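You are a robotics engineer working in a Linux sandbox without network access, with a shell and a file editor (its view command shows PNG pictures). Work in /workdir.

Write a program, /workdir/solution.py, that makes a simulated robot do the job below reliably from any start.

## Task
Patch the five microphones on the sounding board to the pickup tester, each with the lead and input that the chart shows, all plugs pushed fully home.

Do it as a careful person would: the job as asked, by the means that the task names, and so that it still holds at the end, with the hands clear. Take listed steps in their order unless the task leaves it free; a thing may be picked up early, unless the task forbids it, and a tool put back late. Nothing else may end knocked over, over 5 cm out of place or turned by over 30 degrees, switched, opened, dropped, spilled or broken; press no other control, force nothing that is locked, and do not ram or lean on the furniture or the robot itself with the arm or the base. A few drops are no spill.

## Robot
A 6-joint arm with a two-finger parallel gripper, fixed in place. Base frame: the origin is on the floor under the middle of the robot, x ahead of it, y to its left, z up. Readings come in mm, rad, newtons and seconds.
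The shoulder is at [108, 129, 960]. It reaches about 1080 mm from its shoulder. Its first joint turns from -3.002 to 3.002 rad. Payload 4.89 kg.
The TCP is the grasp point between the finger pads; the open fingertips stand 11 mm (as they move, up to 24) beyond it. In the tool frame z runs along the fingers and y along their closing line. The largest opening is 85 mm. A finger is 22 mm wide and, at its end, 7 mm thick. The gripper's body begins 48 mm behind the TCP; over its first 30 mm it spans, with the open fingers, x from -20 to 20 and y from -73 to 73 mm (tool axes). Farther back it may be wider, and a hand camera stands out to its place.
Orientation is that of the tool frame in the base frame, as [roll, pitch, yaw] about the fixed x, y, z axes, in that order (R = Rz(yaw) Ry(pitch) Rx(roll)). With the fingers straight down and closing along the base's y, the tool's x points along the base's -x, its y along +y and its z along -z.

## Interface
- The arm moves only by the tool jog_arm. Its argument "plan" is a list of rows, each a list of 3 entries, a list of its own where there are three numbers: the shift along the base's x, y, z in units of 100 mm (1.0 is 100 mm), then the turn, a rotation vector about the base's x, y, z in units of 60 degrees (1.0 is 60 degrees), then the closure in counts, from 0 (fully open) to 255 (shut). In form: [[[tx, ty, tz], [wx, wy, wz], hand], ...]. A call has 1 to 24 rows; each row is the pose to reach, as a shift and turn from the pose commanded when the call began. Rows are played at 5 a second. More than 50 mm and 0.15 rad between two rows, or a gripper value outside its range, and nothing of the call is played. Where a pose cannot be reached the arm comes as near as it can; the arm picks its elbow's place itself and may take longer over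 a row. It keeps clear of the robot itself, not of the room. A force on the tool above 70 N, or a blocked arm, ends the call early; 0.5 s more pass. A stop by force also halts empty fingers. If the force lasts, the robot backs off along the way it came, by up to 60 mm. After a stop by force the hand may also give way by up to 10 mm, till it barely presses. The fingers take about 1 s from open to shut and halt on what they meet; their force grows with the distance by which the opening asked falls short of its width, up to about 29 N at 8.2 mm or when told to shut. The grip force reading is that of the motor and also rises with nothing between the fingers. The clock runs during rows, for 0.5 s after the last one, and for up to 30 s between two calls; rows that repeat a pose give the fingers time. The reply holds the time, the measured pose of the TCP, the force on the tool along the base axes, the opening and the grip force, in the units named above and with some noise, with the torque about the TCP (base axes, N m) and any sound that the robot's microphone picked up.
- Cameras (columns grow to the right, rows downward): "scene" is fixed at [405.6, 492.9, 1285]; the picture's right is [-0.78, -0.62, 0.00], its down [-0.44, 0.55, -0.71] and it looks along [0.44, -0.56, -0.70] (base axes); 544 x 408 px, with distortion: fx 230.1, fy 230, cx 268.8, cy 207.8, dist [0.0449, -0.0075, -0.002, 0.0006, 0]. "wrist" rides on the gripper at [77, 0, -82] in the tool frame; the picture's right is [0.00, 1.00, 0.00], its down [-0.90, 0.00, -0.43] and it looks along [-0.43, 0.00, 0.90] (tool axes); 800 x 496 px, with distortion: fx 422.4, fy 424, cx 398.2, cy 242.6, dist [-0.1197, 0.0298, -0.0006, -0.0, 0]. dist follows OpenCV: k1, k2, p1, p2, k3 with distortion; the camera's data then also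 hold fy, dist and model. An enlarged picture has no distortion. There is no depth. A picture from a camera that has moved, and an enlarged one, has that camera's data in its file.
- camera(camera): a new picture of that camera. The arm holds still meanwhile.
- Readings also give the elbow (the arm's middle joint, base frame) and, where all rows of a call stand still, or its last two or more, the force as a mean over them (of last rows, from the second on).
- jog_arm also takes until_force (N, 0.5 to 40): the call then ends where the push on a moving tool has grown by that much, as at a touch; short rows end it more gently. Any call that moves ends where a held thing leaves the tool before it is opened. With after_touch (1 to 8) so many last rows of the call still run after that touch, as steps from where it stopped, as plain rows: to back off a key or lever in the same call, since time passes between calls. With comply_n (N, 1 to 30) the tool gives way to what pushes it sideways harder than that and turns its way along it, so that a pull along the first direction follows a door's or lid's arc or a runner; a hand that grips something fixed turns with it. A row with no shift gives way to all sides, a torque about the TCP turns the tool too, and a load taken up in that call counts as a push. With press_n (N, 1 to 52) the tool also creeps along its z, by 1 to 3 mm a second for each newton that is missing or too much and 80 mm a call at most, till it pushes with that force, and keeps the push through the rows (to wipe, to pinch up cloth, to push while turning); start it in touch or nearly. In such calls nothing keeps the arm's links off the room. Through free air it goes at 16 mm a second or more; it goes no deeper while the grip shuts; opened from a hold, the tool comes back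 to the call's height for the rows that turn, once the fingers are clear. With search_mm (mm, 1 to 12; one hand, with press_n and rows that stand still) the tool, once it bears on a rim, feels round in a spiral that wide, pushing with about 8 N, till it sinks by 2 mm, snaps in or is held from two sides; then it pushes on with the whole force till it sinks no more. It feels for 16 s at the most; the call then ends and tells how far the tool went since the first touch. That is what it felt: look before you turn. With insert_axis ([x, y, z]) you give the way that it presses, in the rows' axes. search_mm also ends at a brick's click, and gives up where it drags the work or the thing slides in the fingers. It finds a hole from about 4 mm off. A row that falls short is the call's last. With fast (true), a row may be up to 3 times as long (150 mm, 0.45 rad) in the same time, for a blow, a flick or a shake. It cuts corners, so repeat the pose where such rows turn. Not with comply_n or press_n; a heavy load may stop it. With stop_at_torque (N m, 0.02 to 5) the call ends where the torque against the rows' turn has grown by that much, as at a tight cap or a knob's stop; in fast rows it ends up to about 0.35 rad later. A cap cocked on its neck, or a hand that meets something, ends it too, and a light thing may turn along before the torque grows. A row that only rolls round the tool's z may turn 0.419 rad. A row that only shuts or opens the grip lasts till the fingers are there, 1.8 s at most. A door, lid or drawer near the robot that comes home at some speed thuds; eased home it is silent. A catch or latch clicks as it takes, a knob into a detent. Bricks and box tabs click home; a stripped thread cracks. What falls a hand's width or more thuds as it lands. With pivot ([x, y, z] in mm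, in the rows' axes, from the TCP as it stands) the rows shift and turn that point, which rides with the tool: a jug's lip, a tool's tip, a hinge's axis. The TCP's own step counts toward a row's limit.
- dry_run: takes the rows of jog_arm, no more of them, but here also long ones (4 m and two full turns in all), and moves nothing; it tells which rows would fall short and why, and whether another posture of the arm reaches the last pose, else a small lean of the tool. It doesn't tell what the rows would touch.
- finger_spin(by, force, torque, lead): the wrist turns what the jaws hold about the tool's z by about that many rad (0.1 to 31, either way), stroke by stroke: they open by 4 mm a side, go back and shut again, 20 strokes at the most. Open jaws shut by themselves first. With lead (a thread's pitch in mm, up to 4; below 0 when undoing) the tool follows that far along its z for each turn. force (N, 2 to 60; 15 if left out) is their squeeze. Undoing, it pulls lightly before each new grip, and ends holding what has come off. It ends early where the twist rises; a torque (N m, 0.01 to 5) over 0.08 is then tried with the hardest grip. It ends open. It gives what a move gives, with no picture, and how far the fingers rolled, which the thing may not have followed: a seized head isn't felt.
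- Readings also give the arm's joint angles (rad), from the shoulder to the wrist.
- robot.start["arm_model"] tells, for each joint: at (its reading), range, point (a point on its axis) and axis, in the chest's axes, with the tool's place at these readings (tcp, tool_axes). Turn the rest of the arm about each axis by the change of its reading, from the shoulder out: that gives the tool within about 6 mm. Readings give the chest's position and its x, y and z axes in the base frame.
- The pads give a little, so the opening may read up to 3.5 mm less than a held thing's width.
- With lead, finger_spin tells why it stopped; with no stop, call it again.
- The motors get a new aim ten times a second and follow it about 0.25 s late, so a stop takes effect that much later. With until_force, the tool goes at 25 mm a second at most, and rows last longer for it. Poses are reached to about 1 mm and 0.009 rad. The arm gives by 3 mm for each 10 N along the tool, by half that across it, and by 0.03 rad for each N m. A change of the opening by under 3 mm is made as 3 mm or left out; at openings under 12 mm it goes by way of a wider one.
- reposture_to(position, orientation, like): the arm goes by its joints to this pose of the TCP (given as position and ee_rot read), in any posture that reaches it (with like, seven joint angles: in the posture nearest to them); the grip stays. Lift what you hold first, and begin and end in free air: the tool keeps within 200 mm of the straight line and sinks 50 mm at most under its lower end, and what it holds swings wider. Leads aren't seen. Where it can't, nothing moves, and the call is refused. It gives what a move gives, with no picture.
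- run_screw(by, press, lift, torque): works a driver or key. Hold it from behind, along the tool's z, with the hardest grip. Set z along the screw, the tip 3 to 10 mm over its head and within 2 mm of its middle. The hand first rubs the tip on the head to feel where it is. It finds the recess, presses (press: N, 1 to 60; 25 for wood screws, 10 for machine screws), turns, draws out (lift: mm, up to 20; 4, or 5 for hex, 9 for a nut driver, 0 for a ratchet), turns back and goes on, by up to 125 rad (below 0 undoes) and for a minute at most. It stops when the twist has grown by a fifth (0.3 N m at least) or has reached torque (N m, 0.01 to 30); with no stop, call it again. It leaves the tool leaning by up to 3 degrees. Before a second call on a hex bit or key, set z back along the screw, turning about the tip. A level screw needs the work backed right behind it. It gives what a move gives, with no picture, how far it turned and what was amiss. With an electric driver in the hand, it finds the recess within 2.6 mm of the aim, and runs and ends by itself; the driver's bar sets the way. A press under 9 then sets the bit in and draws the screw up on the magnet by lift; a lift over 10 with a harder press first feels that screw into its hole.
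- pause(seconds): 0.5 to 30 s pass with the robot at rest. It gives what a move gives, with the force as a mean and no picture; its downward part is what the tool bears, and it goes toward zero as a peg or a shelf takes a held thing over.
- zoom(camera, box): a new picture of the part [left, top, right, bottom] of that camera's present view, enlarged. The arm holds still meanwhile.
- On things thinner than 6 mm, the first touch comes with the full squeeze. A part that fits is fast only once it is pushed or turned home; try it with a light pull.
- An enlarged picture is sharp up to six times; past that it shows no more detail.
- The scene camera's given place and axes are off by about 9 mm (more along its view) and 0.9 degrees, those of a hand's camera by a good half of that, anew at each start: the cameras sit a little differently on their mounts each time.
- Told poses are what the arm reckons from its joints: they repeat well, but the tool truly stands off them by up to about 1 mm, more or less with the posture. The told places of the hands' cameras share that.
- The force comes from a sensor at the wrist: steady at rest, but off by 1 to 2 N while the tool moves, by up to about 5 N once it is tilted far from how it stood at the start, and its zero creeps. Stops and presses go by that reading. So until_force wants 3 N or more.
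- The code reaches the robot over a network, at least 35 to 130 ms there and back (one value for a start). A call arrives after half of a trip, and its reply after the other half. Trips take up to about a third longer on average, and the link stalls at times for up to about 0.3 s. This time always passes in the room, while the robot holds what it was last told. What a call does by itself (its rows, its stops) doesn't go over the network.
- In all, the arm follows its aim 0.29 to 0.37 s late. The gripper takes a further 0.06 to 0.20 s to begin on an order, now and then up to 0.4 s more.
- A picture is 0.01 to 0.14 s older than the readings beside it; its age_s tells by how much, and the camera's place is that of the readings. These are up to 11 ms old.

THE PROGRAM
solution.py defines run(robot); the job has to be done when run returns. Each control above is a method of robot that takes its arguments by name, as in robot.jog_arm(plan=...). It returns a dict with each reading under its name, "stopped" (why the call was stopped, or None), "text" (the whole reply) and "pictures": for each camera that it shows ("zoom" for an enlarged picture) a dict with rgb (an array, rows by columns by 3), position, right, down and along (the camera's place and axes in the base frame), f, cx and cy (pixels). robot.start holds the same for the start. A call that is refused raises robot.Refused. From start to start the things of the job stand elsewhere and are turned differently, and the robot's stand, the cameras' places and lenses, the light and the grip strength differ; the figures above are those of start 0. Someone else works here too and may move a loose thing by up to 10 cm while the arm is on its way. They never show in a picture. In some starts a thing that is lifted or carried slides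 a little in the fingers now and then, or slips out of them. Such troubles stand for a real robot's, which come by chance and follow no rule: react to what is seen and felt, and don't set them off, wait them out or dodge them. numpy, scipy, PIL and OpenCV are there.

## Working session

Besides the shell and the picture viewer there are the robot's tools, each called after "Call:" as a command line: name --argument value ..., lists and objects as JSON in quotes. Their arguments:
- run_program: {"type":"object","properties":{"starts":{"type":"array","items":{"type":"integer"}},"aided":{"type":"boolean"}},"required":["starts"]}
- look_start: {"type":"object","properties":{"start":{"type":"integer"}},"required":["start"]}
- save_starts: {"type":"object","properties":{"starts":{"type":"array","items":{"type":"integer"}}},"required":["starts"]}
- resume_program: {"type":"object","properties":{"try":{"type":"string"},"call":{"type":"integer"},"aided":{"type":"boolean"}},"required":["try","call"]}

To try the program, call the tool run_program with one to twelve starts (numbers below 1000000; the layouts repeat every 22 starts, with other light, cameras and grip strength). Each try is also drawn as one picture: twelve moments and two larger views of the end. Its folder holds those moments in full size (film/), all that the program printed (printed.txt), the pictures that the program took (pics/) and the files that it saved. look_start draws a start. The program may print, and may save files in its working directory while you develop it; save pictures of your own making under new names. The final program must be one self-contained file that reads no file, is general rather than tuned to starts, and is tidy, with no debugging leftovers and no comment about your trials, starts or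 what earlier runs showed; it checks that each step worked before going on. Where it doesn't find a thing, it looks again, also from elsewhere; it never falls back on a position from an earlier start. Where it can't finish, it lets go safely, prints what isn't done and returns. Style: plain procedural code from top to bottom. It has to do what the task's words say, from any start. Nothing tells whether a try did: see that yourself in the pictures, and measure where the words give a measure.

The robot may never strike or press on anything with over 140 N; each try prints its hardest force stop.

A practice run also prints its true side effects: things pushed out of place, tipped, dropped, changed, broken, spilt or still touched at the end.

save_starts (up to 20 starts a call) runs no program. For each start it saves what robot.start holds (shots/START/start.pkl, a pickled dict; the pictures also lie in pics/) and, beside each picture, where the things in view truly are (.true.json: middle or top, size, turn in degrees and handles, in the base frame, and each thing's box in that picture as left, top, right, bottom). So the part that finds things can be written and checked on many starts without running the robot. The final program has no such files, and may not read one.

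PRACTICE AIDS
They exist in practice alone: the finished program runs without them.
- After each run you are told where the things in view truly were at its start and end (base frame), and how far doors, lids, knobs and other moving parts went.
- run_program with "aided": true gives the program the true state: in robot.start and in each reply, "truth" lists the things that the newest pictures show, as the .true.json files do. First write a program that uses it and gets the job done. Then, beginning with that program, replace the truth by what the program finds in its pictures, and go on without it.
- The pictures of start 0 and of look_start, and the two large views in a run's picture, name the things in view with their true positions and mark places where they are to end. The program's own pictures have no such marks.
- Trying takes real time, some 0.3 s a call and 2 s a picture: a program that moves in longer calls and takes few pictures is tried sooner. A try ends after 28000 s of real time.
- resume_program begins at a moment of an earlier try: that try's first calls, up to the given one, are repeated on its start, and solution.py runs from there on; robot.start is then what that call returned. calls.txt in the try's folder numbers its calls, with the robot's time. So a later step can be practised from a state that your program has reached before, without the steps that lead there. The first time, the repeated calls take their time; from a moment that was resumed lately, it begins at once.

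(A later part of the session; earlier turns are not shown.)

```bash
cd /workdir && ls && wc -l src/* exp/* && cat src/a_base.py
```

```text
__pycache__
dev.py
exp
geo.py
mk.sh
mos.py
pics
runs
shots
solution.py
src
start0
t1.py
t10.py
t11.py
t12.py
t13.py
t14.py
t15.py
t2.py
t3.py
t4.py
t5.py
t6.py
t7.py
t8.py
t9.py
v
  200 src/a_base.py
   86 src/b_dev.py
  129 src/c_arm.py
   66 src/d_survey.py
   63 src/e_chart.py
  140 src/f_plugs.py
  118 src/g_plan.py
   59 src/h_look.py
   95 src/i_act.py
   34 exp/cal.py
   36 exp/e1.py
   16 exp/e2.py
   20 exp/e3.py
   41 exp/e4.py
   48 exp/e5.py
    7 exp/log.py
 1158 total
"""Patch the five microphones to the pickup tester as the chart shows.

The hand camera finds the sounding board and the tester and is calibrated on
their sockets; then the chart is read, and the plugs are picked up and pushed
home one by one. Lengths are in mm and angles in rad, in the base frame.
"""
import itertools

import cv2
import numpy as np
from scipy import ndimage
from scipy.optimize import least_squares, linear_sum_assignment
from scipy.spatial.distance import cdist
from scipy.spatial.transform import Rotation

UP = np.array([0.0, 0.0, 1.0])
DEG = np.pi / 180

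# Socket spacing; where each label lies, above and behind its socket, and whether it is dark or bright;
# and the blocks that make up the device: half length, front, and top above the sockets.
DEVICES = {
    "board": dict(labels="ABCDE", pitch=44.0, top=17.0, back=15.5, ink=-1,
                  blocks=[(116, -5, -12), (105, 0, 18), (116, 25, 30)]),
    "tester": dict(labels="12345", pitch=40.0, top=34.0, back=11.0, ink=1, blocks=[(103, 0, 34)]),
}
SOCKET_HEIGHT = 46.0
LABEL_HEIGHT = 17.0

# The search for the devices: bearing and distance of the spot looked at, and the way of looking (degrees).
BENCH_HEIGHT = 740.0
LOOKOUTS = [(38, 740, 135), (45, 800, 165), (30, 650, 120), (48, 740, 145), (32, 820, 105), (40, 700, 180),
            (15, 700, 100), (60, 650, 160), (-10, 650, 80)]
# The views of the sockets: device, and the hand's azimuth from the way in, lean and roll (degrees).
SURVEY = [("tester", -30, 60, 0), ("board", 0, 65, 0), ("board", 180, -45, 0), ("board", 180, -20, -30),
          ("board", 180, 0, 0), ("tester", 180, 0, -15), ("tester", 150, -25, 0)]
# The views of the chart: the spot looked at (right of and behind the devices' middle), distance, and turn (degrees).
CHART_VIEWS = [(30, 230, 560, 0), (-90, 230, 560, 10), (150, 230, 560, -10), (30, 300, 600, 20), (30, 150, 520, -15)]
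# The hand camera sees past the fingers above this row of its picture.
FINGER_ROW = 290

# Hue, its spread and the least saturation of the coloured leads.
HUES = dict(red=(0, 20, 0.35), yellow=(50, 16, 0.38), green=(132, 35, 0.28), blue=(220, 20, 0.40))
COLOURS = [*HUES, "white"]

# A plug's radius along its length from the tip; where its barrel has its middle, and how deep it goes in.
PLUG_SHAPE = np.array([(0, 1.5), (3, 3.175), (29.9, 3.175), (30, 7), (60, 7), (63, 4), (73, 2.8), (73.1, 2.2)])
BARREL = 47.0
# The marks along a plug: black ring, front and rear of the barrel, end of the sleeve; distance from the tip and radius.
PLUG_MARKS = [(7.0, 3.175, "line"), (34.9, 7.0, "step"), (61.7, 7.0, "darker"), (72.7, 2.8, "brighter")]
PLUG_DEPTH = 30.0
PLUG_RADIUS = 7.0

# The gripper by height above its fingertips: half width when shut, share of the opening, half depth.
GRIPPER = np.array([(0, 7, 1, 11), (10, 7, 1, 11), (20, 13, 1, 11), (34, 17, 1, 12), (38, 18, 1, 20), (46, 30, 1, 20),
                    (51, 32, 1, 20), (80, 51, 0.7, 20), (92, 60, 0.5, 20), (110, 60, 0.5, 38)])
FINGERTIP = 23.8
FULL_OPENING = 85.0
SOLE_GAP = 0.6

# Centre lines of the printed characters, in hundredths of their height.
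STROKES = {
    "A": [[-40, 46, 0, -44, 40, 46], [-24, 17, 24, 17]],
    "B": [[-33, -42, -33, 42, 12, 42, 30, 35, 36, 20, 29, 5, 10, -2, -33, -2],
          [-33, -42, 12, -42, 27, -35, 31, -22, 25, -8, 10, -2]],
    "C": [[35, -24, 22, -38, 2, -43, -22, -36, -35, -16, -37, 0, -35, 16, -22, 36, 2, 43, 22, 38, 37, 22]],
    "D": [[-33, -42, -33, 42, 2, 42, 24, 34, 35, 16, 37, 0, 35, -16, 24, -34, 2, -42, -33, -42]],
    "E": [[33, -42, -29, -42, -29, 42, 35, 42], [-29, -1, 29, -1]],
    "1": [[-24, -27, 4, -43, 4, 42], [-25, 42, 28, 42]],
    "2": [[-24, -25, -16, -39, 0, -43, 17, -38, 24, -24, 17, -8, -14, 18, -26, 42, 27, 42]],
    "3": [[-24, -27, -15, -39, 0, -43, 16, -39, 23, -25, 16, -8, -5, -2, 18, 4, 26, 21, 18, 38, 0, 43, -17, 39, -26, 26]],
    "4": [[15, 44, 15, -43, -32, 22, 33, 22]],
    "5": [[24, -42, -19, -42, -23, -1, -8, -9, 6, -10, 21, -2, 27, 16, 19, 37, 0, 43, -16, 39, -25, 28]],
}


class Trouble(Exception):
    """A step did not work."""


# ------------------------------------------------------------------ geometry

def unit(v):
    return v / np.linalg.norm(v, axis=-1, keepdims=True)


def level(azimuth):
    return np.array([np.cos(azimuth), np.sin(azimuth), 0.0])


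def azimuth_of(v):
    return np.arctan2(v[1], v[0])


def wrap(angle):
    return (angle + np.pi) % (2 * np.pi) - np.pi


def turn(vector):
    return Rotation.from_rotvec(vector).as_matrix()


def tool_axes(azimuth, lean=0.0, roll=0.0):
    """Fingers down, camera towards the azimuth; lean points the fingers that way, roll to its right."""
    x = level(azimuth)
    return turn(-roll * x) @ np.column_stack([x, np.cross(x, UP), -UP]) @ turn([0, lean, 0])


# ------------------------------------------------------------------- pictures

def make_view(picture, correction):
    """A hand picture with its camera's pose, corrected for the way it sits on its mount."""
    axes = Rotation.from_matrix(np.column_stack([picture["right"], picture["down"], picture["along"]])).as_matrix()
    view = dict(rgb=np.float32(picture["rgb"]), told=(np.array(picture["position"], float), axes),
                focal=np.array([picture["f"], picture.get("fy", picture["f"])]),
                centre=np.array([picture["cx"], picture["cy"]]),
                dist=np.array(picture.get("dist", np.zeros(5)), float))
    return corrected(view, correction)


def corrected(view, correction):
    place, axes = view["told"]
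    return dict(view, place=place + axes @ correction[:3], axes=axes @ turn(correction[3:]))


def project(view, points):
    """Pixels of points; those behind the camera or far beside it land outside the picture."""
    local = (points - view["place"]) @ view["axes"]
    x, y = (np.clip(local[..., i] / np.maximum(local[..., 2], 1e-3), -1.5, 1.5) for i in (0, 1))
    k1, k2, p1, p2, k3 = view["dist"]
    r = x * x + y * y
    radial = 1 + r * (k1 + r * (k2 + r * k3))
    bent = np.stack([x * radial + 2 * p1 * x * y + p2 * (r + 2 * x * x),
                     y * radial + 2 * p2 * x * y + p1 * (r + 2 * y * y)], -1)
    return bent * view["focal"] + view["centre"]


def rays(view, pixels):
    matrix = np.array([[view["focal"][0], 0, view["centre"][0]], [0, view["focal"][1], view["centre"][1]], [0, 0, 1]])
    flat = cv2.undistortPoints(np.array(pixels, float).reshape(-1, 1, 2), matrix, view["dist"]).reshape(-1, 2)
    return unit(np.column_stack([flat, np.ones(len(flat))]) @ view["axes"].T)


def on_plane(view, pixels, point, normal):
    along = rays(view, pixels)
    return view["place"] + along * (((point - view["place"]) @ normal) / (along @ normal))[:, None]


def in_picture(view, points, margin=0):
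    pixels = project(view, points)
    return np.all((pixels >= margin) & (pixels < np.array(view["rgb"].shape[1::-1]) - 1 - margin), axis=-1)


def sample(view, points):
    """The picture's colours at a grid of points."""
    pixels = project(view, points).astype(np.float32)
    return cv2.remap(view["rgb"], pixels[..., 0], pixels[..., 1], cv2.INTER_LINEAR, borderMode=cv2.BORDER_REPLICATE)


def grid(middle, right, down, half_width, half_height, step):
    across, rows = (np.arange(-round(half / step), round(half / step) + 1) * step for half in (half_width, half_height))
    return middle + across[None, :, None] * right + rows[:, None, None] * down


def glyph(character, height, size):
    """A bright character of that height in pixels, in the middle of a square."""
    canvas = np.zeros((size * 8, size * 8), np.uint8)
    for stroke in STROKES[character]:
        line = np.reshape(stroke, (-1, 2)) * height * 0.08 + size * 4 - 0.5
        cv2.polylines(canvas, [np.round(line).astype(np.int32)], False, 255, max(1, round(height * 1.4)))
    return cv2.resize(canvas, (size, size), interpolation=cv2.INTER_AREA).astype(np.float32)


def match(image, template):
    """Correlation of the template centred on each pixel."""
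    score = cv2.matchTemplate(image, template, cv2.TM_CCOEFF_NORMED)
    return np.pad(score, [(n // 2, n // 2) for n in template.shape[:2]])


def peak(score):
    """The best score and its place from the map's middle, to a fraction of a pixel."""
    row, column = np.unravel_index(np.argmax(score[1:-1, 1:-1]), np.subtract(score.shape, 2))
    near = score[row:row + 3, column:column + 3]
    fine = [(line[0] - line[2]) / min(2 * (line[0] - 2 * line[1] + line[2]), -1e-9) for line in (near[1], near[:, 1])]
    return near[1, 1], np.array([column + 1, row + 1]) + np.clip(fine, -1, 1) - (np.array(score.shape[::-1]) - 1) / 2


def polish(score, start, steps, rounds):
    """Climb from the start on a shrinking lattice; the score takes many candidates at once."""
    lattice = np.array(list(itertools.product((0, -1, 1), repeat=len(start)))) * steps
    for _ in range(4 * rounds):
        values = score(start + lattice)
        best = values.argmax()
        start = start + lattice[best]
        if best == 0:
            lattice, rounds = lattice / 2, rounds - 1
            if rounds == 0:
                break
    return start, values[best]
```

```bash
cd /workdir && cat src/c_arm.py src/i_act.py
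```

```text
# -------------------------------------------------------------------- the arm

def pose_of(reading):
    return np.array(reading["position"], float), Rotation.from_euler("xyz", reading["ee_rot"]).as_matrix()


def start_rig(robot):
    """All that the steps share: the robot, its last reading, and what has been learnt."""
    place, axes = pose_of(robot.start)
    lens = make_view(robot.start["pictures"]["wrist"], np.zeros(6))
    camera, camera_axes = lens["told"]
    model = robot.start["arm_model"]
    arm = dict(at=np.array(model["at"]), range=np.array(model["range"]), axis=np.array(model["axis"]),
               point=np.array(model["point"]) + robot.start["chest position"], tool=(place, axes))
    return dict(robot=robot, now=robot.start, arm=arm, closure=0, correction=np.zeros(6), lens=lens,
                plugged={name: [] for name in DEVICES},
                mount=(axes.T @ (camera - place), axes.T @ camera_axes))


def forward(arm, joints):
    """The tool's pose at these joint angles, and how each joint moves it."""
    axes, shift, lines = np.eye(3), np.zeros(3), []
    for axis, point, spin in zip(arm["axis"], arm["point"], turn(arm["axis"] * (joints - arm["at"])[:, None])):
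        lines.append((axes @ axis, axes @ point + shift))
        shift = shift + axes @ (point - spin @ point)
        axes = axes @ spin
    place = axes @ arm["tool"][0] + shift
    directions, points = np.array(lines).transpose(1, 0, 2)
    return place, axes @ arm["tool"][1], np.hstack([np.cross(directions, place - points) / 500, directions]).T


def joints_for(rig, place, axes):
    """Joint angles for a pose, or None unless the elbow stays bent and all joints are off their ends."""
    arm = rig["arm"]
    joints = arm["at"].copy()
    swing = azimuth_of(place) - azimuth_of(arm["tool"][0])
    joints[0] += swing
    joints[6] += wrap(swing - azimuth_of(axes[:, 1]) + azimuth_of(arm["tool"][1][:, 1]))
    for _ in range(25):
        at, at_axes, jacobian = forward(arm, joints)
        error = np.append((place - at) / 500, Rotation.from_matrix(axes @ at_axes.T).as_rotvec())
        if np.linalg.norm(error) < 1e-3:
            joints[6] = wrap(joints[6])
            free = np.minimum(joints - arm["range"][:, 0], arm["range"][:, 1] - joints)
            return joints if np.all(free >= [0.1, 0.1, -1, 0.33, 0.1, 0.1, 0.04]) else None
        step = jacobian.T @ np.linalg.solve(jacobian @ jacobian.T + 1e-3 * np.eye(6), error)
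        joints += step * min(1, 0.5 / abs(step).max())
    return None


def jog(rig, rows, **options):
    """Play rows of (shift, turn) with the present closure."""
    plan = [[(np.asarray(shift) / 100).tolist(), (np.asarray(spin) / (60 * DEG)).tolist(), int(rig["closure"])]
            for shift, spin in rows]
    rig["now"] = rig["robot"].jog_arm(plan=plan, **options)
    return rig["now"]


def move(rig, place, axes=None, rest=1, **options):
    """Go in a straight line through free air, turning the way that the wrist's range allows."""
    start, start_axes = pose_of(rig["now"])
    axes = start_axes if axes is None else axes
    shift, spin = place - start, Rotation.from_matrix(axes @ start_axes.T).as_rotvec()
    count = int(max(np.linalg.norm(shift) / 45, np.linalg.norm(spin) / (0.07 if options else 0.14))) + 1
    joints, goal = np.array(rig["now"]["joint angles"]), joints_for(rig, place, axes)
    wide = goal is not None and abs(goal[6] - joints[6]) > 2.2
    if wide or count + rest > 24:
        halfway = forward(rig["arm"], (joints + goal) / 2)[1] if wide else turn(spin / 2) @ start_axes
        move(rig, start + shift / 2, halfway, 0, **options)
        move(rig, place, axes, rest, **options)
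        return
    shares = np.append(np.arange(1, count + 1) / count, np.ones(rest))
    reply = jog(rig, [(shift * share, spin * share) for share in shares], **options)
    if reply["stopped"]:
        raise Trouble("the arm was stopped: " + reply["stopped"])


def feel(rig, shift, force, step):
    """Go on in short steps until the tool meets that force; True if it did."""
    count = min(24, int(np.linalg.norm(shift) / step) + 1)
    rows = [(shift * (i + 1) / count, np.zeros(3)) for i in range(count)]
    return jog(rig, rows, until_force=force)["stopped"] is not None


def stand(rig, rows=3):
    return jog(rig, [(np.zeros(3), np.zeros(3))] * rows)


def set_opening(rig, opening):
    rig["closure"] = round(255 * (1 - opening / FULL_OPENING))
    return stand(rig)["width"]


def rise_to(rig, height):
    place, _ = pose_of(rig["now"])
    if place[2] < height - 1:
        move(rig, np.append(place[:2], height), rest=0)


def snap(rig):
    return make_view(rig["robot"].camera(camera="wrist")["pictures"]["wrist"], rig["correction"])


def zoom_on(rig, points, lowest=FINGER_ROW):
    """An enlarged picture of these points, as far as they are in view above that row."""
    place, axes = pose_of(rig["now"])
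    lens = corrected(dict(rig["lens"], told=(place + axes @ rig["mount"][0], axes @ rig["mount"][1])), rig["correction"])
    pixels = project(lens, points).reshape(-1, 2)
    limit = np.array([lens["rgb"].shape[1], lowest])
    corner = np.clip(pixels.min(axis=0), 0, limit - 40)
    box = np.append(corner, np.clip(pixels.max(axis=0), corner + 40, limit)).round().astype(int)
    return make_view(rig["robot"].zoom(camera="wrist", box=box.tolist())["pictures"]["zoom"], rig["correction"])


def viewpoint(rig, target, axes, distance, dip=0.0):
    """Where the TCP has to be for the camera to see the target that far above the picture's middle."""
    place, camera = rig["mount"]
    return target - axes @ (place + distance * (np.cos(dip) * camera[:, 2] - np.sin(dip) * camera[:, 1]))


def aim_at(rig, target, axes, distance, dip=0.0):
    """Bring the camera to rest before the target; False if the arm does not reach that far."""
    place = viewpoint(rig, target, axes, distance, dip)
    if joints_for(rig, place, axes) is None:
        return False
    move(rig, place, axes, rest=3)
    return True


# ------------------------------------------------------------ handling a plug

def in_hand(rig, hold):
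    """The plug's pose in the base frame, from its pose in the tool frame."""
    place, axes = pose_of(rig["now"])
    return dict(middle=place + axes @ hold[0], along=axes @ hold[1])


def measure_hold(rig, hold):
    """The plug's pose in the tool frame as the hand camera shows it, starting from the expected pose."""
    if not 11 < rig["now"]["width"] < 15.5:
        raise Trouble("the fingers do not hold the plug")
    plug = in_hand(rig, hold)
    view = zoom_on(rig, grid(plug["middle"] + 8 * plug["along"], plug["along"], pose_of(rig["now"])[1][:, 1], 56, 28, 28), 495)
    keep(rig, 'held', hold=hold, view=dict(view, rgb=None))
    view = corrected(dict(view, told=rig["mount"]), rig["correction"])
    middle, along = hold
    shifts, strengths = find_marks(view, middle, along, 12)
    free = fit_marks(view, middle, along, shifts, [10, 5, 0.2])
    slid = fit_marks(view, middle, along, shifts, [10, 0.01, 0.001])
    middle, along, misfit = slid
    middle = middle + ring_offset(view, middle, along)
    top = np.array([along[2], 0, -along[0]])
    log('held', shifts, strengths, 'free', (free[0] + BARREL * free[1] - middle - BARREL * along) @ top, free[1] @ top / DEG, free[2] * 10, slid[2] * 10, middle)
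    return middle, along


def take(rig, plug, grasp):
    """Close the fingers on a lying plug; gives its pose in the tool frame."""
    place, axes, up = grasp["place"], grasp["axes"], approach_of(grasp["axes"])
    set_opening(rig, grasp["opening"])
    move(rig, place + 110 * up, axes, rest=0)
    move(rig, place + 50 * up, axes, rest=0)
    move(rig, place + 14 * up, axes, rest=2, until_force=8)
    hit = feel(rig, place - pose_of(rig["now"])[0], 4, 1.0)
    log('down', hit, pose_of(rig["now"])[0] - place, rig["now"]["ft_force"], rig["now"]["width"])
    width = set_opening(rig, 0)
    log('shut', width, rig["now"]["ft_force"], rig["now"]["gripper_force"])
    now, now_axes = pose_of(rig["now"])
    middle, along = grasp["hold"]
    return measure_hold(rig, (((plug["middle"] - now) @ now_axes) * [1, 0, 1], along))


def carry(rig, hold, colour, name, roll):
    """Bring the held plug before its socket."""
    socket, inward = socket_of(rig, colour, name)
    place, axes = pose_of(rig["now"])
    place = place + 55 * approach_of(axes)
    move(rig, place, rest=0, until_force=15)
    too_near = bench_offsets(rig, place)[1] + 80
    if too_near > 0:
        move(rig, place - too_near * inward, rest=0, until_force=15)
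    move(rig, *holding_pose(hold, socket - 30 * inward + 20 * UP, azimuth_of(inward), roll), rest=0, until_force=15)
    move(rig, *holding_pose(hold, socket - 9 * inward, azimuth_of(inward), roll), rest=3, until_force=15)


def depth_in(rig, hold, colour, name):
    socket, inward = socket_of(rig, colour, name)
    plug = in_hand(rig, hold)
    return (plug["middle"] + BARREL * plug["along"] - socket) @ inward


def advance(rig, way, distance, step):
    """Go on that far from the commanded pose; gives the force that then pushes back."""
    count = int(abs(distance) / step) + 1
    shares = np.append(np.arange(1, count + 1) / count, np.ones(3))
    return -way @ jog(rig, [(way * distance * share, np.zeros(3)) for share in shares])["ft_force"]


def push_home(rig, hold, colour, name, roll, offset=np.zeros(3)):
    socket, inward = socket_of(rig, colour, name)
    move(rig, *holding_pose(hold, socket - 4 * inward + offset, azimuth_of(inward), roll), rest=3)
    rest = np.array(rig["now"]["ft_force"])
    out = []
    for d in (7, 3, 3, 20, 3, 3, 3, 3, 3):
        force = advance(rig, inward, d, 1.5) + rest @ inward
        F = rig["now"]["ft_force"] - rest
        out.append('%.1f:%.0f(%.0f,%.0f)%s' % (depth_in(rig, hold, colour, name), force, F @ np.cross(inward, UP), F[2], '*' if 'snap' in rig["now"]["text"] else ''))
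        if force > 15 and depth_in(rig, hold, colour, name) < 6:
            log('miss', *out)
            advance(rig, inward, -18, 3)
            return False
        if force > 28:
            break
    force = advance(rig, inward, -force / 3, 3) + rest @ inward
    log('push', *out, force)
    return True


def let_go(rig):
    _, axes = pose_of(rig["now"])
    set_opening(rig, 23)
    move(rig, pose_of(rig["now"])[0] + 50 * approach_of(axes), rest=0)
```

```bash
cd /workdir && cat src/f_plugs.py src/g_plan.py src/h_look.py
```

```text
# ------------------------------------------------------------------ the plugs

def plug_surface(view, middle, along, lengths, offsets):
    """Points on the side of plugs that faces the camera, by distance from the tip and offset from the axis."""
    side = unit(np.cross(along, view["place"] - middle))
    lengths, offsets = (v[..., None] for v in np.meshgrid(lengths, offsets, indexing="ij"))
    lift = np.sqrt(np.maximum(np.interp(lengths, *PLUG_SHAPE.T) ** 2 - offsets ** 2, 0))
    middle, along, side, top = (v[..., None, None, :] for v in (middle, along, side, np.cross(side, along)))
    return middle + (BARREL - lengths) * along + offsets * side + lift * top


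def plug_likeness(view, middles, alongs):
    """How much each pose looks like a plug of each colour: shaft, even barrel, black sleeve and cord."""
    def patch(lengths, offsets):
        points = plug_surface(view, middles, alongs, lengths, offsets)
        return sample(view, points.reshape(len(middles), -1, 3)).reshape(points.shape)

    def shade(colours):
        return np.log(colours + 15)

    def unlike(a, b):
        return np.linalg.norm(shade(a) - shade(b), axis=-1)

    def evidence(value, enough):
        return np.maximum(value, 0) / (np.maximum(value, 0) + enough)

    band = patch([37, 42, 47, 52, 58], [-10, -8, -6, -4, 0, 4, 6, 8, 10])
    barrel = np.median(band[:, :, 3:6], axis=(1, 2))
    sleeve = patch([65, 68, 71], [-7, -1.5, 1.5, 7]).mean(axis=1).max(axis=2)
    shaft = patch([10, 15, 20, 25], [-6, -2, 0, 2, 6]).mean(axis=1)
    cord = patch([76, 78, 80], [-1.5, 0, 1.5]).mean(axis=1)
    collar = patch([31.5, 32.5], [-4, 0, 4]).mean(axis=(1, 2))

    rims = [np.median(unlike(band[:, :, a], band[:, :, b]) + 0.5 * unlike(band[:, :, a], band[:, :, c]), axis=1)
            for a, b, c in ((2, 1, 0), (6, 7, 8))]
    black = shade(sleeve[:, 1:3].mean(axis=1))
    dark = np.minimum(shade(barrel.max(axis=1)), shade(sleeve[:, [0, 3]].mean(axis=1))) - black
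    uneven = unlike(band[:, :, 3:6], np.median(band[:, :, 3:6], axis=1, keepdims=True)).mean(axis=(1, 2))
    metal = np.minimum(unlike(shaft[:, 1:4], shaft[:, :1]).mean(axis=1), unlike(shaft[:, 1:4], shaft[:, 4:]).mean(axis=1))
    shape = (evidence(np.minimum(*rims) - 0.05, 0.25) * evidence(dark, 0.4) * np.exp(-2.5 * uneven)
             * evidence(shade(cord.max(axis=(1, 2))) - black, 0.3) * np.sqrt(evidence(unlike(collar, barrel), 0.15)))

    fit = hue_fit(band[:, :, 3:6]).mean(axis=(1, 2)) * (0.7 + 0.3 * hue_fit(cord).max(axis=1))
    fit[:, :-1] *= (1 - 0.6 * hue_fit(shaft[:, 1:4]).min(axis=1)[:, :-1]) * (0.8 + 0.2 * evidence(metal, 0.15))[:, None]
    around = np.maximum(np.median(band[:, :, [0, 8]], axis=1).max(axis=1), shaft[:, 1:4].mean(axis=1)).min(axis=1)
    fit[:, -1] *= np.clip(4 * barrel.min(axis=1) / (around + 1) - 2.4, 0, 1) * np.sqrt(evidence(metal - 0.04, 0.1))
    return np.sqrt(shape)[:, None] * fit


def lying_likeness(view, poses, height):
    """The same for level plugs at that height, given as rows of x, y and azimuth."""
    alongs = np.column_stack([np.cos(poses[:, 2]), np.sin(poses[:, 2]), np.zeros(len(poses))])
    return plug_likeness(view, np.column_stack([poses[:, :2], np.full(len(poses), height)]), alongs)


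def find_plugs(view, points, wanted):
    """The plugs that lie within the wanted part of a level 1 mm grid."""
    height = points[0, 0, 2]
    value = ndimage.gaussian_filter(sample(view, points).max(axis=2), 1.5) + 15
    dark = np.log(ndimage.grey_closing(value, 13) / value)
    sleeves = points[(dark == ndimage.maximum_filter(dark, 5)) & (dark > 0.25) & wanted & in_picture(view, points, 3)]
    azimuths, reach = np.array(list(itertools.product(np.arange(0, 360, 7.5) * DEG, (18.5, 22)))).T
    found = []
    for sleeve in sleeves:
        poses = np.column_stack([sleeve[0] + reach * np.cos(azimuths), sleeve[1] + reach * np.sin(azimuths), azimuths])
        scores = lying_likeness(view, poses, height)
        best, colour = np.unravel_index(scores.argmax(), scores.shape)
        if scores.max() > 0.15:
            pose, score = polish(lambda x: lying_likeness(view, x, height)[:, colour], poses[best], [1.5, 1.5, 0.06], 3)
            found.append(dict(colour=COLOURS[colour], middle=np.append(pose[:2], height), along=level(pose[2]), score=score))
    return found


def spine(plug):
    """Points along a plug from its tip to its sleeve."""
    return plug["middle"] + np.outer(BARREL - np.arange(3, 73, 4), plug["along"])


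def distinct(plugs):
    """The plugs that do not overlap a more convincing one, best first."""
    kept = []
    for plug in sorted(plugs, key=lambda plug: -plug["score"]):
        if all(cdist(spine(plug), spine(other)).min() > 6 for other in kept):
            kept.append(plug)
    return kept


def find_marks(view, middle, along, reach):
    """How far each mark of a plug lies behind its expected place, and how strongly it shows."""
    shifts = np.arange(-reach - 2, reach + 2, 0.04)
    side = unit(np.cross(along, view["place"] - middle))
    responses = []
    for length, radius, kind in PLUG_MARKS:
        across = np.linspace(-0.55, 0.55, 11)[:, None] * min(radius, 4)
        arc = across * side + np.sqrt(radius ** 2 - across ** 2) * np.cross(side, along)
        shades = np.log(sample(view, middle + (BARREL - length - shifts)[:, None, None] * along + arc) + 15).mean(axis=1)
        slope = ndimage.gaussian_filter1d(shades, 10, axis=0, order=1) * 25
        bend = ndimage.gaussian_filter1d(shades.max(axis=1), 15, order=2, truncate=6) * 375
        responses.append(dict(line=bend, step=np.linalg.norm(slope, axis=1), darker=-slope.min(axis=1),
                              brighter=slope.max(axis=1))[kind])
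    responses, marks = np.array(responses), np.arange(len(PLUG_MARKS))
    wide = np.sqrt(np.maximum(ndimage.maximum_filter1d(responses, 35), 0))
    lengths = np.array([mark[0] for mark in PLUG_MARKS])
    first, last = (v.reshape(-1, 1) for v in np.meshgrid(*[np.arange(50, len(shifts) - 50, 6)] * 2))
    places = (first + (last - first) * (lengths - lengths[0]) / np.ptp(lengths)).astype(int)
    likeliest = places[np.argmax(wide[marks, places].sum(axis=1) - 0.001 * abs(first - last)[:, 0])]
    best = [at - 22 + row[at - 22:at + 23].argmax() for row, at in zip(responses, likeliest)]
    return shifts[best], responses[marks, best]


def ring_offset(view, middle, along):
    """The shift to the side that centres a plug on its black ring."""
    side, offsets = unit(np.cross(along, view["place"] - middle)), np.arange(-9, 9.05, 0.1)[:, None]
    length, radius, _ = PLUG_MARKS[0]
    arc = offsets * side + np.sqrt(np.maximum(radius ** 2 - offsets ** 2, 0)) * np.cross(side, along)
    points = middle + (BARREL - length + np.array([-1.8, -0.3, 0.3, 1.8]))[:, None, None] * along + arc
    shades = np.log(sample(view, points).max(axis=2) + 15)
    dark = np.clip(np.minimum(shades[0], shades[3]) - shades[1:3].mean(axis=0), 0, 0.3)
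    return offsets[ndimage.gaussian_filter1d(ndimage.uniform_filter1d(dark, 63), 5).argmax()] * side


def fit_marks(view, middle, along, shifts, spreads):
    """The pose that explains the shifts of the marks, and the misfit; it may slide, rise and tilt by the spreads."""
    lengths, radii = np.array([mark[:2] for mark in PLUG_MARKS]).T
    side = unit(np.cross(along, view["place"] - middle))
    top = np.cross(side, along)
    sights = unit(middle + np.outer(BARREL - lengths - shifts, along) + np.outer(radii, top) - view["place"])

    def moved(x):
        return middle + x[0] * along + x[1] * top, unit(along + x[2] * top)

    def errors(x):
        centre, axis = moved(x)
        marks = centre + np.outer(BARREL - lengths, axis) + np.outer(radii, np.cross(side, axis)) - view["place"]
        return np.append(np.cross(marks, sights) @ side / 0.1, x / spreads)

    fit = least_squares(errors, np.zeros(3))
    return *moved(fit.x), 0.1 * abs(fit.fun[:-3]).max()


# ---------------------------------------------------------- planning a grasp

def hand_outline(rig, opening):
    """Points on the outside of the gripper and its camera, in the tool frame."""
    rise = np.arange(0, 111, 3.0)
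    wide, share, deep = (np.interp(rise, GRIPPER[:, 0], GRIPPER[:, i]) for i in (1, 2, 3))
    ring = [(x, y) for x in (-1, 0, 1) for y in (-1, -0.5, 0, 0.5, 1) if 1 in (abs(x), abs(y))]
    gripper = [np.column_stack([x * deep, y * (wide + share * opening / 2), FINGERTIP - rise]) for x, y in ring]
    camera = rig["mount"][0] + np.array(list(itertools.product((-25, 0, 25), (-25, 0, 25), (-25, 8))))
    return np.vstack([*gripper, camera])


def clearance(rig, points):
    """The least distance of the points from the devices and from the plugs that stick in them."""
    distances = []
    for name, pose in rig["poses"].items():
        inward = level(pose[3])
        local = ((points - pose[:3]) @ np.column_stack([np.cross(inward, UP), inward, UP]))[:, None]
        boxes = [[(-half, front, -100), (half, 75, top)] for half, front, top in DEVICES[name]["blocks"]]
        for colour in rig["plugged"][name]:
            offset = (rig["chart"][colour][name] - 2) * DEVICES[name]["pitch"]
            boxes += [[(offset - r, -length, -100), (offset + r, 0, r)] for r, length in ((7, 32), (3, 46))]
        low, high = np.array(boxes).transpose(1, 0, 2)
        distances.append(np.linalg.norm(np.maximum(np.maximum(low - local, local - high), 0), axis=-1).min())
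    return min(distances)


def hand_fits(rig, place, axes, opening, margin=2.0):
    return (clearance(rig, place + hand_outline(rig, opening) @ axes.T) >= margin
            and joints_for(rig, place, axes) is not None)


def socket_of(rig, colour, name):
    """The socket that the chart gives to that lead on that device, and the way in."""
    pose = rig["poses"][name]
    return sockets(name, pose)[rig["chart"][colour][name]], level(pose[3])


def holding_pose(hold, tip, azimuth, roll):
    """The tool's pose that lays the held plug level along the azimuth, with its tip there."""
    middle, along = hold
    axes = tool_axes(azimuth + np.arcsin(along[1]), np.arctan2(along[2], along[0]), roll)
    return tip - axes @ (middle + BARREL * along), axes


def insertion_roll(rig, hold, colour, name):
    """The least roll about the held plug with which the hand can push it home, or None."""
    socket, inward = socket_of(rig, colour, name)
    for roll in np.array([0, 6, -6, 12, -12, 18, -18, 24, -24]) * DEG:
        place, axes = holding_pose(hold, socket + PLUG_DEPTH * inward, azimuth_of(inward), roll)
        if all(joints_for(rig, place + shift, axes) is not None for shift in (10 * inward, 50 * (UP - inward))):
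            return roll if hand_fits(rig, place, axes, 20, 1.0) else None
    return None


def cord_maps(view, points):
    """For each colour, where a lead of it lies on a level 1 mm grid."""
    colours = sample(view, points)
    bench = cv2.medianBlur(colours.astype(np.uint8), 35).astype(np.float32)
    change = np.log((colours + 15) / (bench + 15))
    maps = (hue_fit(colours) > 0.5) & (np.linalg.norm(change, axis=2) > 0.25)[..., None]
    maps[..., -1] &= change.min(axis=2) > 0.25
    return ndimage.binary_opening(maps, np.ones((2, 2, 1))) & in_picture(view, points)[..., None]


def clutter_near(view, plug, plugs):
    """Points of other leads around a plug."""
    points = grid(plug["middle"] - 2 * UP, plug["along"], np.cross(plug["along"], UP), 60, 50, 1.0)
    found = cord_maps(view, points)
    own = cdist(points.reshape(-1, 3), spine(plug)).min(axis=1).reshape(points.shape[:2]) < 9
    found[own, COLOURS.index(plug["colour"])] = False
    found[own, -1] = False
    others = [spine(other)[:9] + shift * np.cross(other["along"], UP) for other in plugs if other is not plug
              for shift in np.linspace(-3, 3, 12)]
    return np.vstack([points[found.any(axis=2)], *others])


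def grasp_options(rig, plug, clutter):
    """Ways to take a lying plug with the camera over its tip, best first."""
    options = []
    for twist, lean, roll in itertools.product((0, -8, 8, -16, 16, -24, 24), range(0, 46, 5), range(-20, 21, 5)):
        opening = 20 + 0.45 * abs(twist)
        axes = tool_axes(azimuth_of(plug["along"]) + twist * DEG, lean * DEG, roll * DEG)
        sole = 11 * abs(axes[2, 0]) + (opening / 2 + 7) * abs(axes[2, 1])
        depth = (PLUG_RADIUS - SOLE_GAP - sole) / -axes[2, 2]
        bite = np.clip(depth + np.linspace(-11, 11, 12) * np.tan(lean * DEG), -2, 4).mean()
        for spot in (43, 46, 49, 52):
            point = plug["middle"] + (BARREL - spot) * plug["along"]
            forward, sideways = np.abs((clutter - point) @ np.column_stack([axes[:, 0], axes[:, 1]])).T
            beside = forward < 13
            trapped = np.sum(beside & (sideways < opening / 2 + 1)) / 12 + np.sum(beside & (sideways < opening / 2 + 8)) / 40
            cost = 1.5 * (4 - bite) + trapped + abs(twist) / 12 + abs(lean - 10) / 25 + abs(spot - 49 + lean / 10) / 10
            options.append(dict(place=point - (FINGERTIP - depth) * axes[:, 2], axes=axes, opening=opening, bite=bite,
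                                trapped=trapped, cost=cost + abs(roll) / 20, twist=twist, lean=lean, roll=roll,
                                hold=(np.array([0, 0, FINGERTIP - depth]) + (spot - BARREL) * np.array([np.cos(lean * DEG), 0, np.sin(lean * DEG)]),
                                      np.array([np.cos(lean * DEG), 0, np.sin(lean * DEG)]))))
    return sorted(options, key=lambda option: option["cost"])


def approach_of(axes):
    """The way up from a grasp: square to the plug, midway between the fingers."""
    across = unit(np.cross(UP, axes[:, 1]))
    return unit(np.cross(axes[:, 1], across))


def plan_grasp(rig, plug, clutter, name):
    """The best grasp of the plug that the arm reaches and from which it can be put into that device."""
    for option in grasp_options(rig, plug, clutter):
        place, axes = option["place"], option["axes"]
        if option["cost"] > 14:
            break
        if (hand_fits(rig, place, axes, option["opening"])
                and hand_fits(rig, place + 60 * approach_of(axes), axes, option["opening"])
                and (name is None or insertion_roll(rig, option["hold"], plug["colour"], name) is not None)):
            return option
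    return None


# ------------------------------------------------------------ finding the leads

def bench_offsets(rig, points):
    """How far points lie to the right of and behind the middle of the devices' fronts."""
    inward = level(facing(rig))
    return np.moveaxis((points - bench_point(rig, 0, 0)) @ np.column_stack([np.cross(inward, UP), inward]), -1, 0)


def seated_plug(rig, colour, name):
    socket, inward = socket_of(rig, colour, name)
    return dict(colour=colour, middle=socket + (PLUG_DEPTH - BARREL) * inward, along=inward)


def loose_plugs(rig, view, points):
    """The plugs that lie on this patch of the bench, clear of the devices and not seated."""
    right, inward = bench_offsets(rig, points)
    found = find_plugs(view, points, (inward < 0) | (abs(right) > 245))
    for name, colours in rig["plugged"].items():
        for colour in colours:
            seated = project(view, spine(seated_plug(rig, colour, name))[7:])
            reach = 8 * view["focal"][0] / np.linalg.norm(view["place"] - points.mean(axis=(0, 1)))
            found = [plug for plug in found if cdist([project(view, plug["middle"])], seated).min() > reach]
    return [plug for plug in found if plug["score"] > 0.3]


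def look_over_bench(rig, swing=0.0):
    """All loose plugs, seen from high over the bench."""
    inward = level(facing(rig))
    rise_to(rig, bench_point(rig, 0, 0, 150)[2])
    swing_round(rig, tool_axes(facing(rig) + swing))
    if not any(aim_at(rig, bench_point(rig, 0, -125), tool_axes(facing(rig) + swing, 33 * DEG, roll * DEG), 470, 12 * DEG)
               for roll in (0, 6, 12, 18, 24)):
        return []
    plugs = []
    for right in (-200, 200):
        points = grid(bench_point(rig, right, -125, PLUG_RADIUS), np.cross(inward, UP), -inward, 230, 165, 1.0)
        plugs += loose_plugs(rig, zoom_on(rig, points[::10, ::10]), points)
    return distinct(plugs)


def look_closely(rig, plug):
    """The plug as it lies now, seen from straight above, with the clutter around it; None if it is gone."""
    rise_to(rig, bench_point(rig, 0, 0, 130)[2])
    for lean, twist in itertools.product((17, 27, 37, 47), (0, 15, -15, 30, -30, 60, -60)):
        axes = tool_axes(azimuth_of(plug["along"]) + twist * DEG, lean * DEG)
        if aim_at(rig, plug["middle"], axes, 250, 9 * DEG):
            points = grid(plug["middle"], plug["along"], np.cross(plug["along"], UP), 75, 65, 1.0)
            view = zoom_on(rig, points[::10, ::10])
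            plugs = distinct(loose_plugs(rig, view, points))
            same = [other for other in plugs if other["colour"] == plug["colour"]
                    and np.linalg.norm(other["middle"] - plug["middle"]) < 30]
            if not same:
                return None
            plug = same[0]
            plug["middle"] = plug["middle"] - np.median(find_marks(view, plug["middle"], plug["along"], 4)[0]) * plug["along"]
            return plug, clutter_near(view, plug, plugs)
    return None
```

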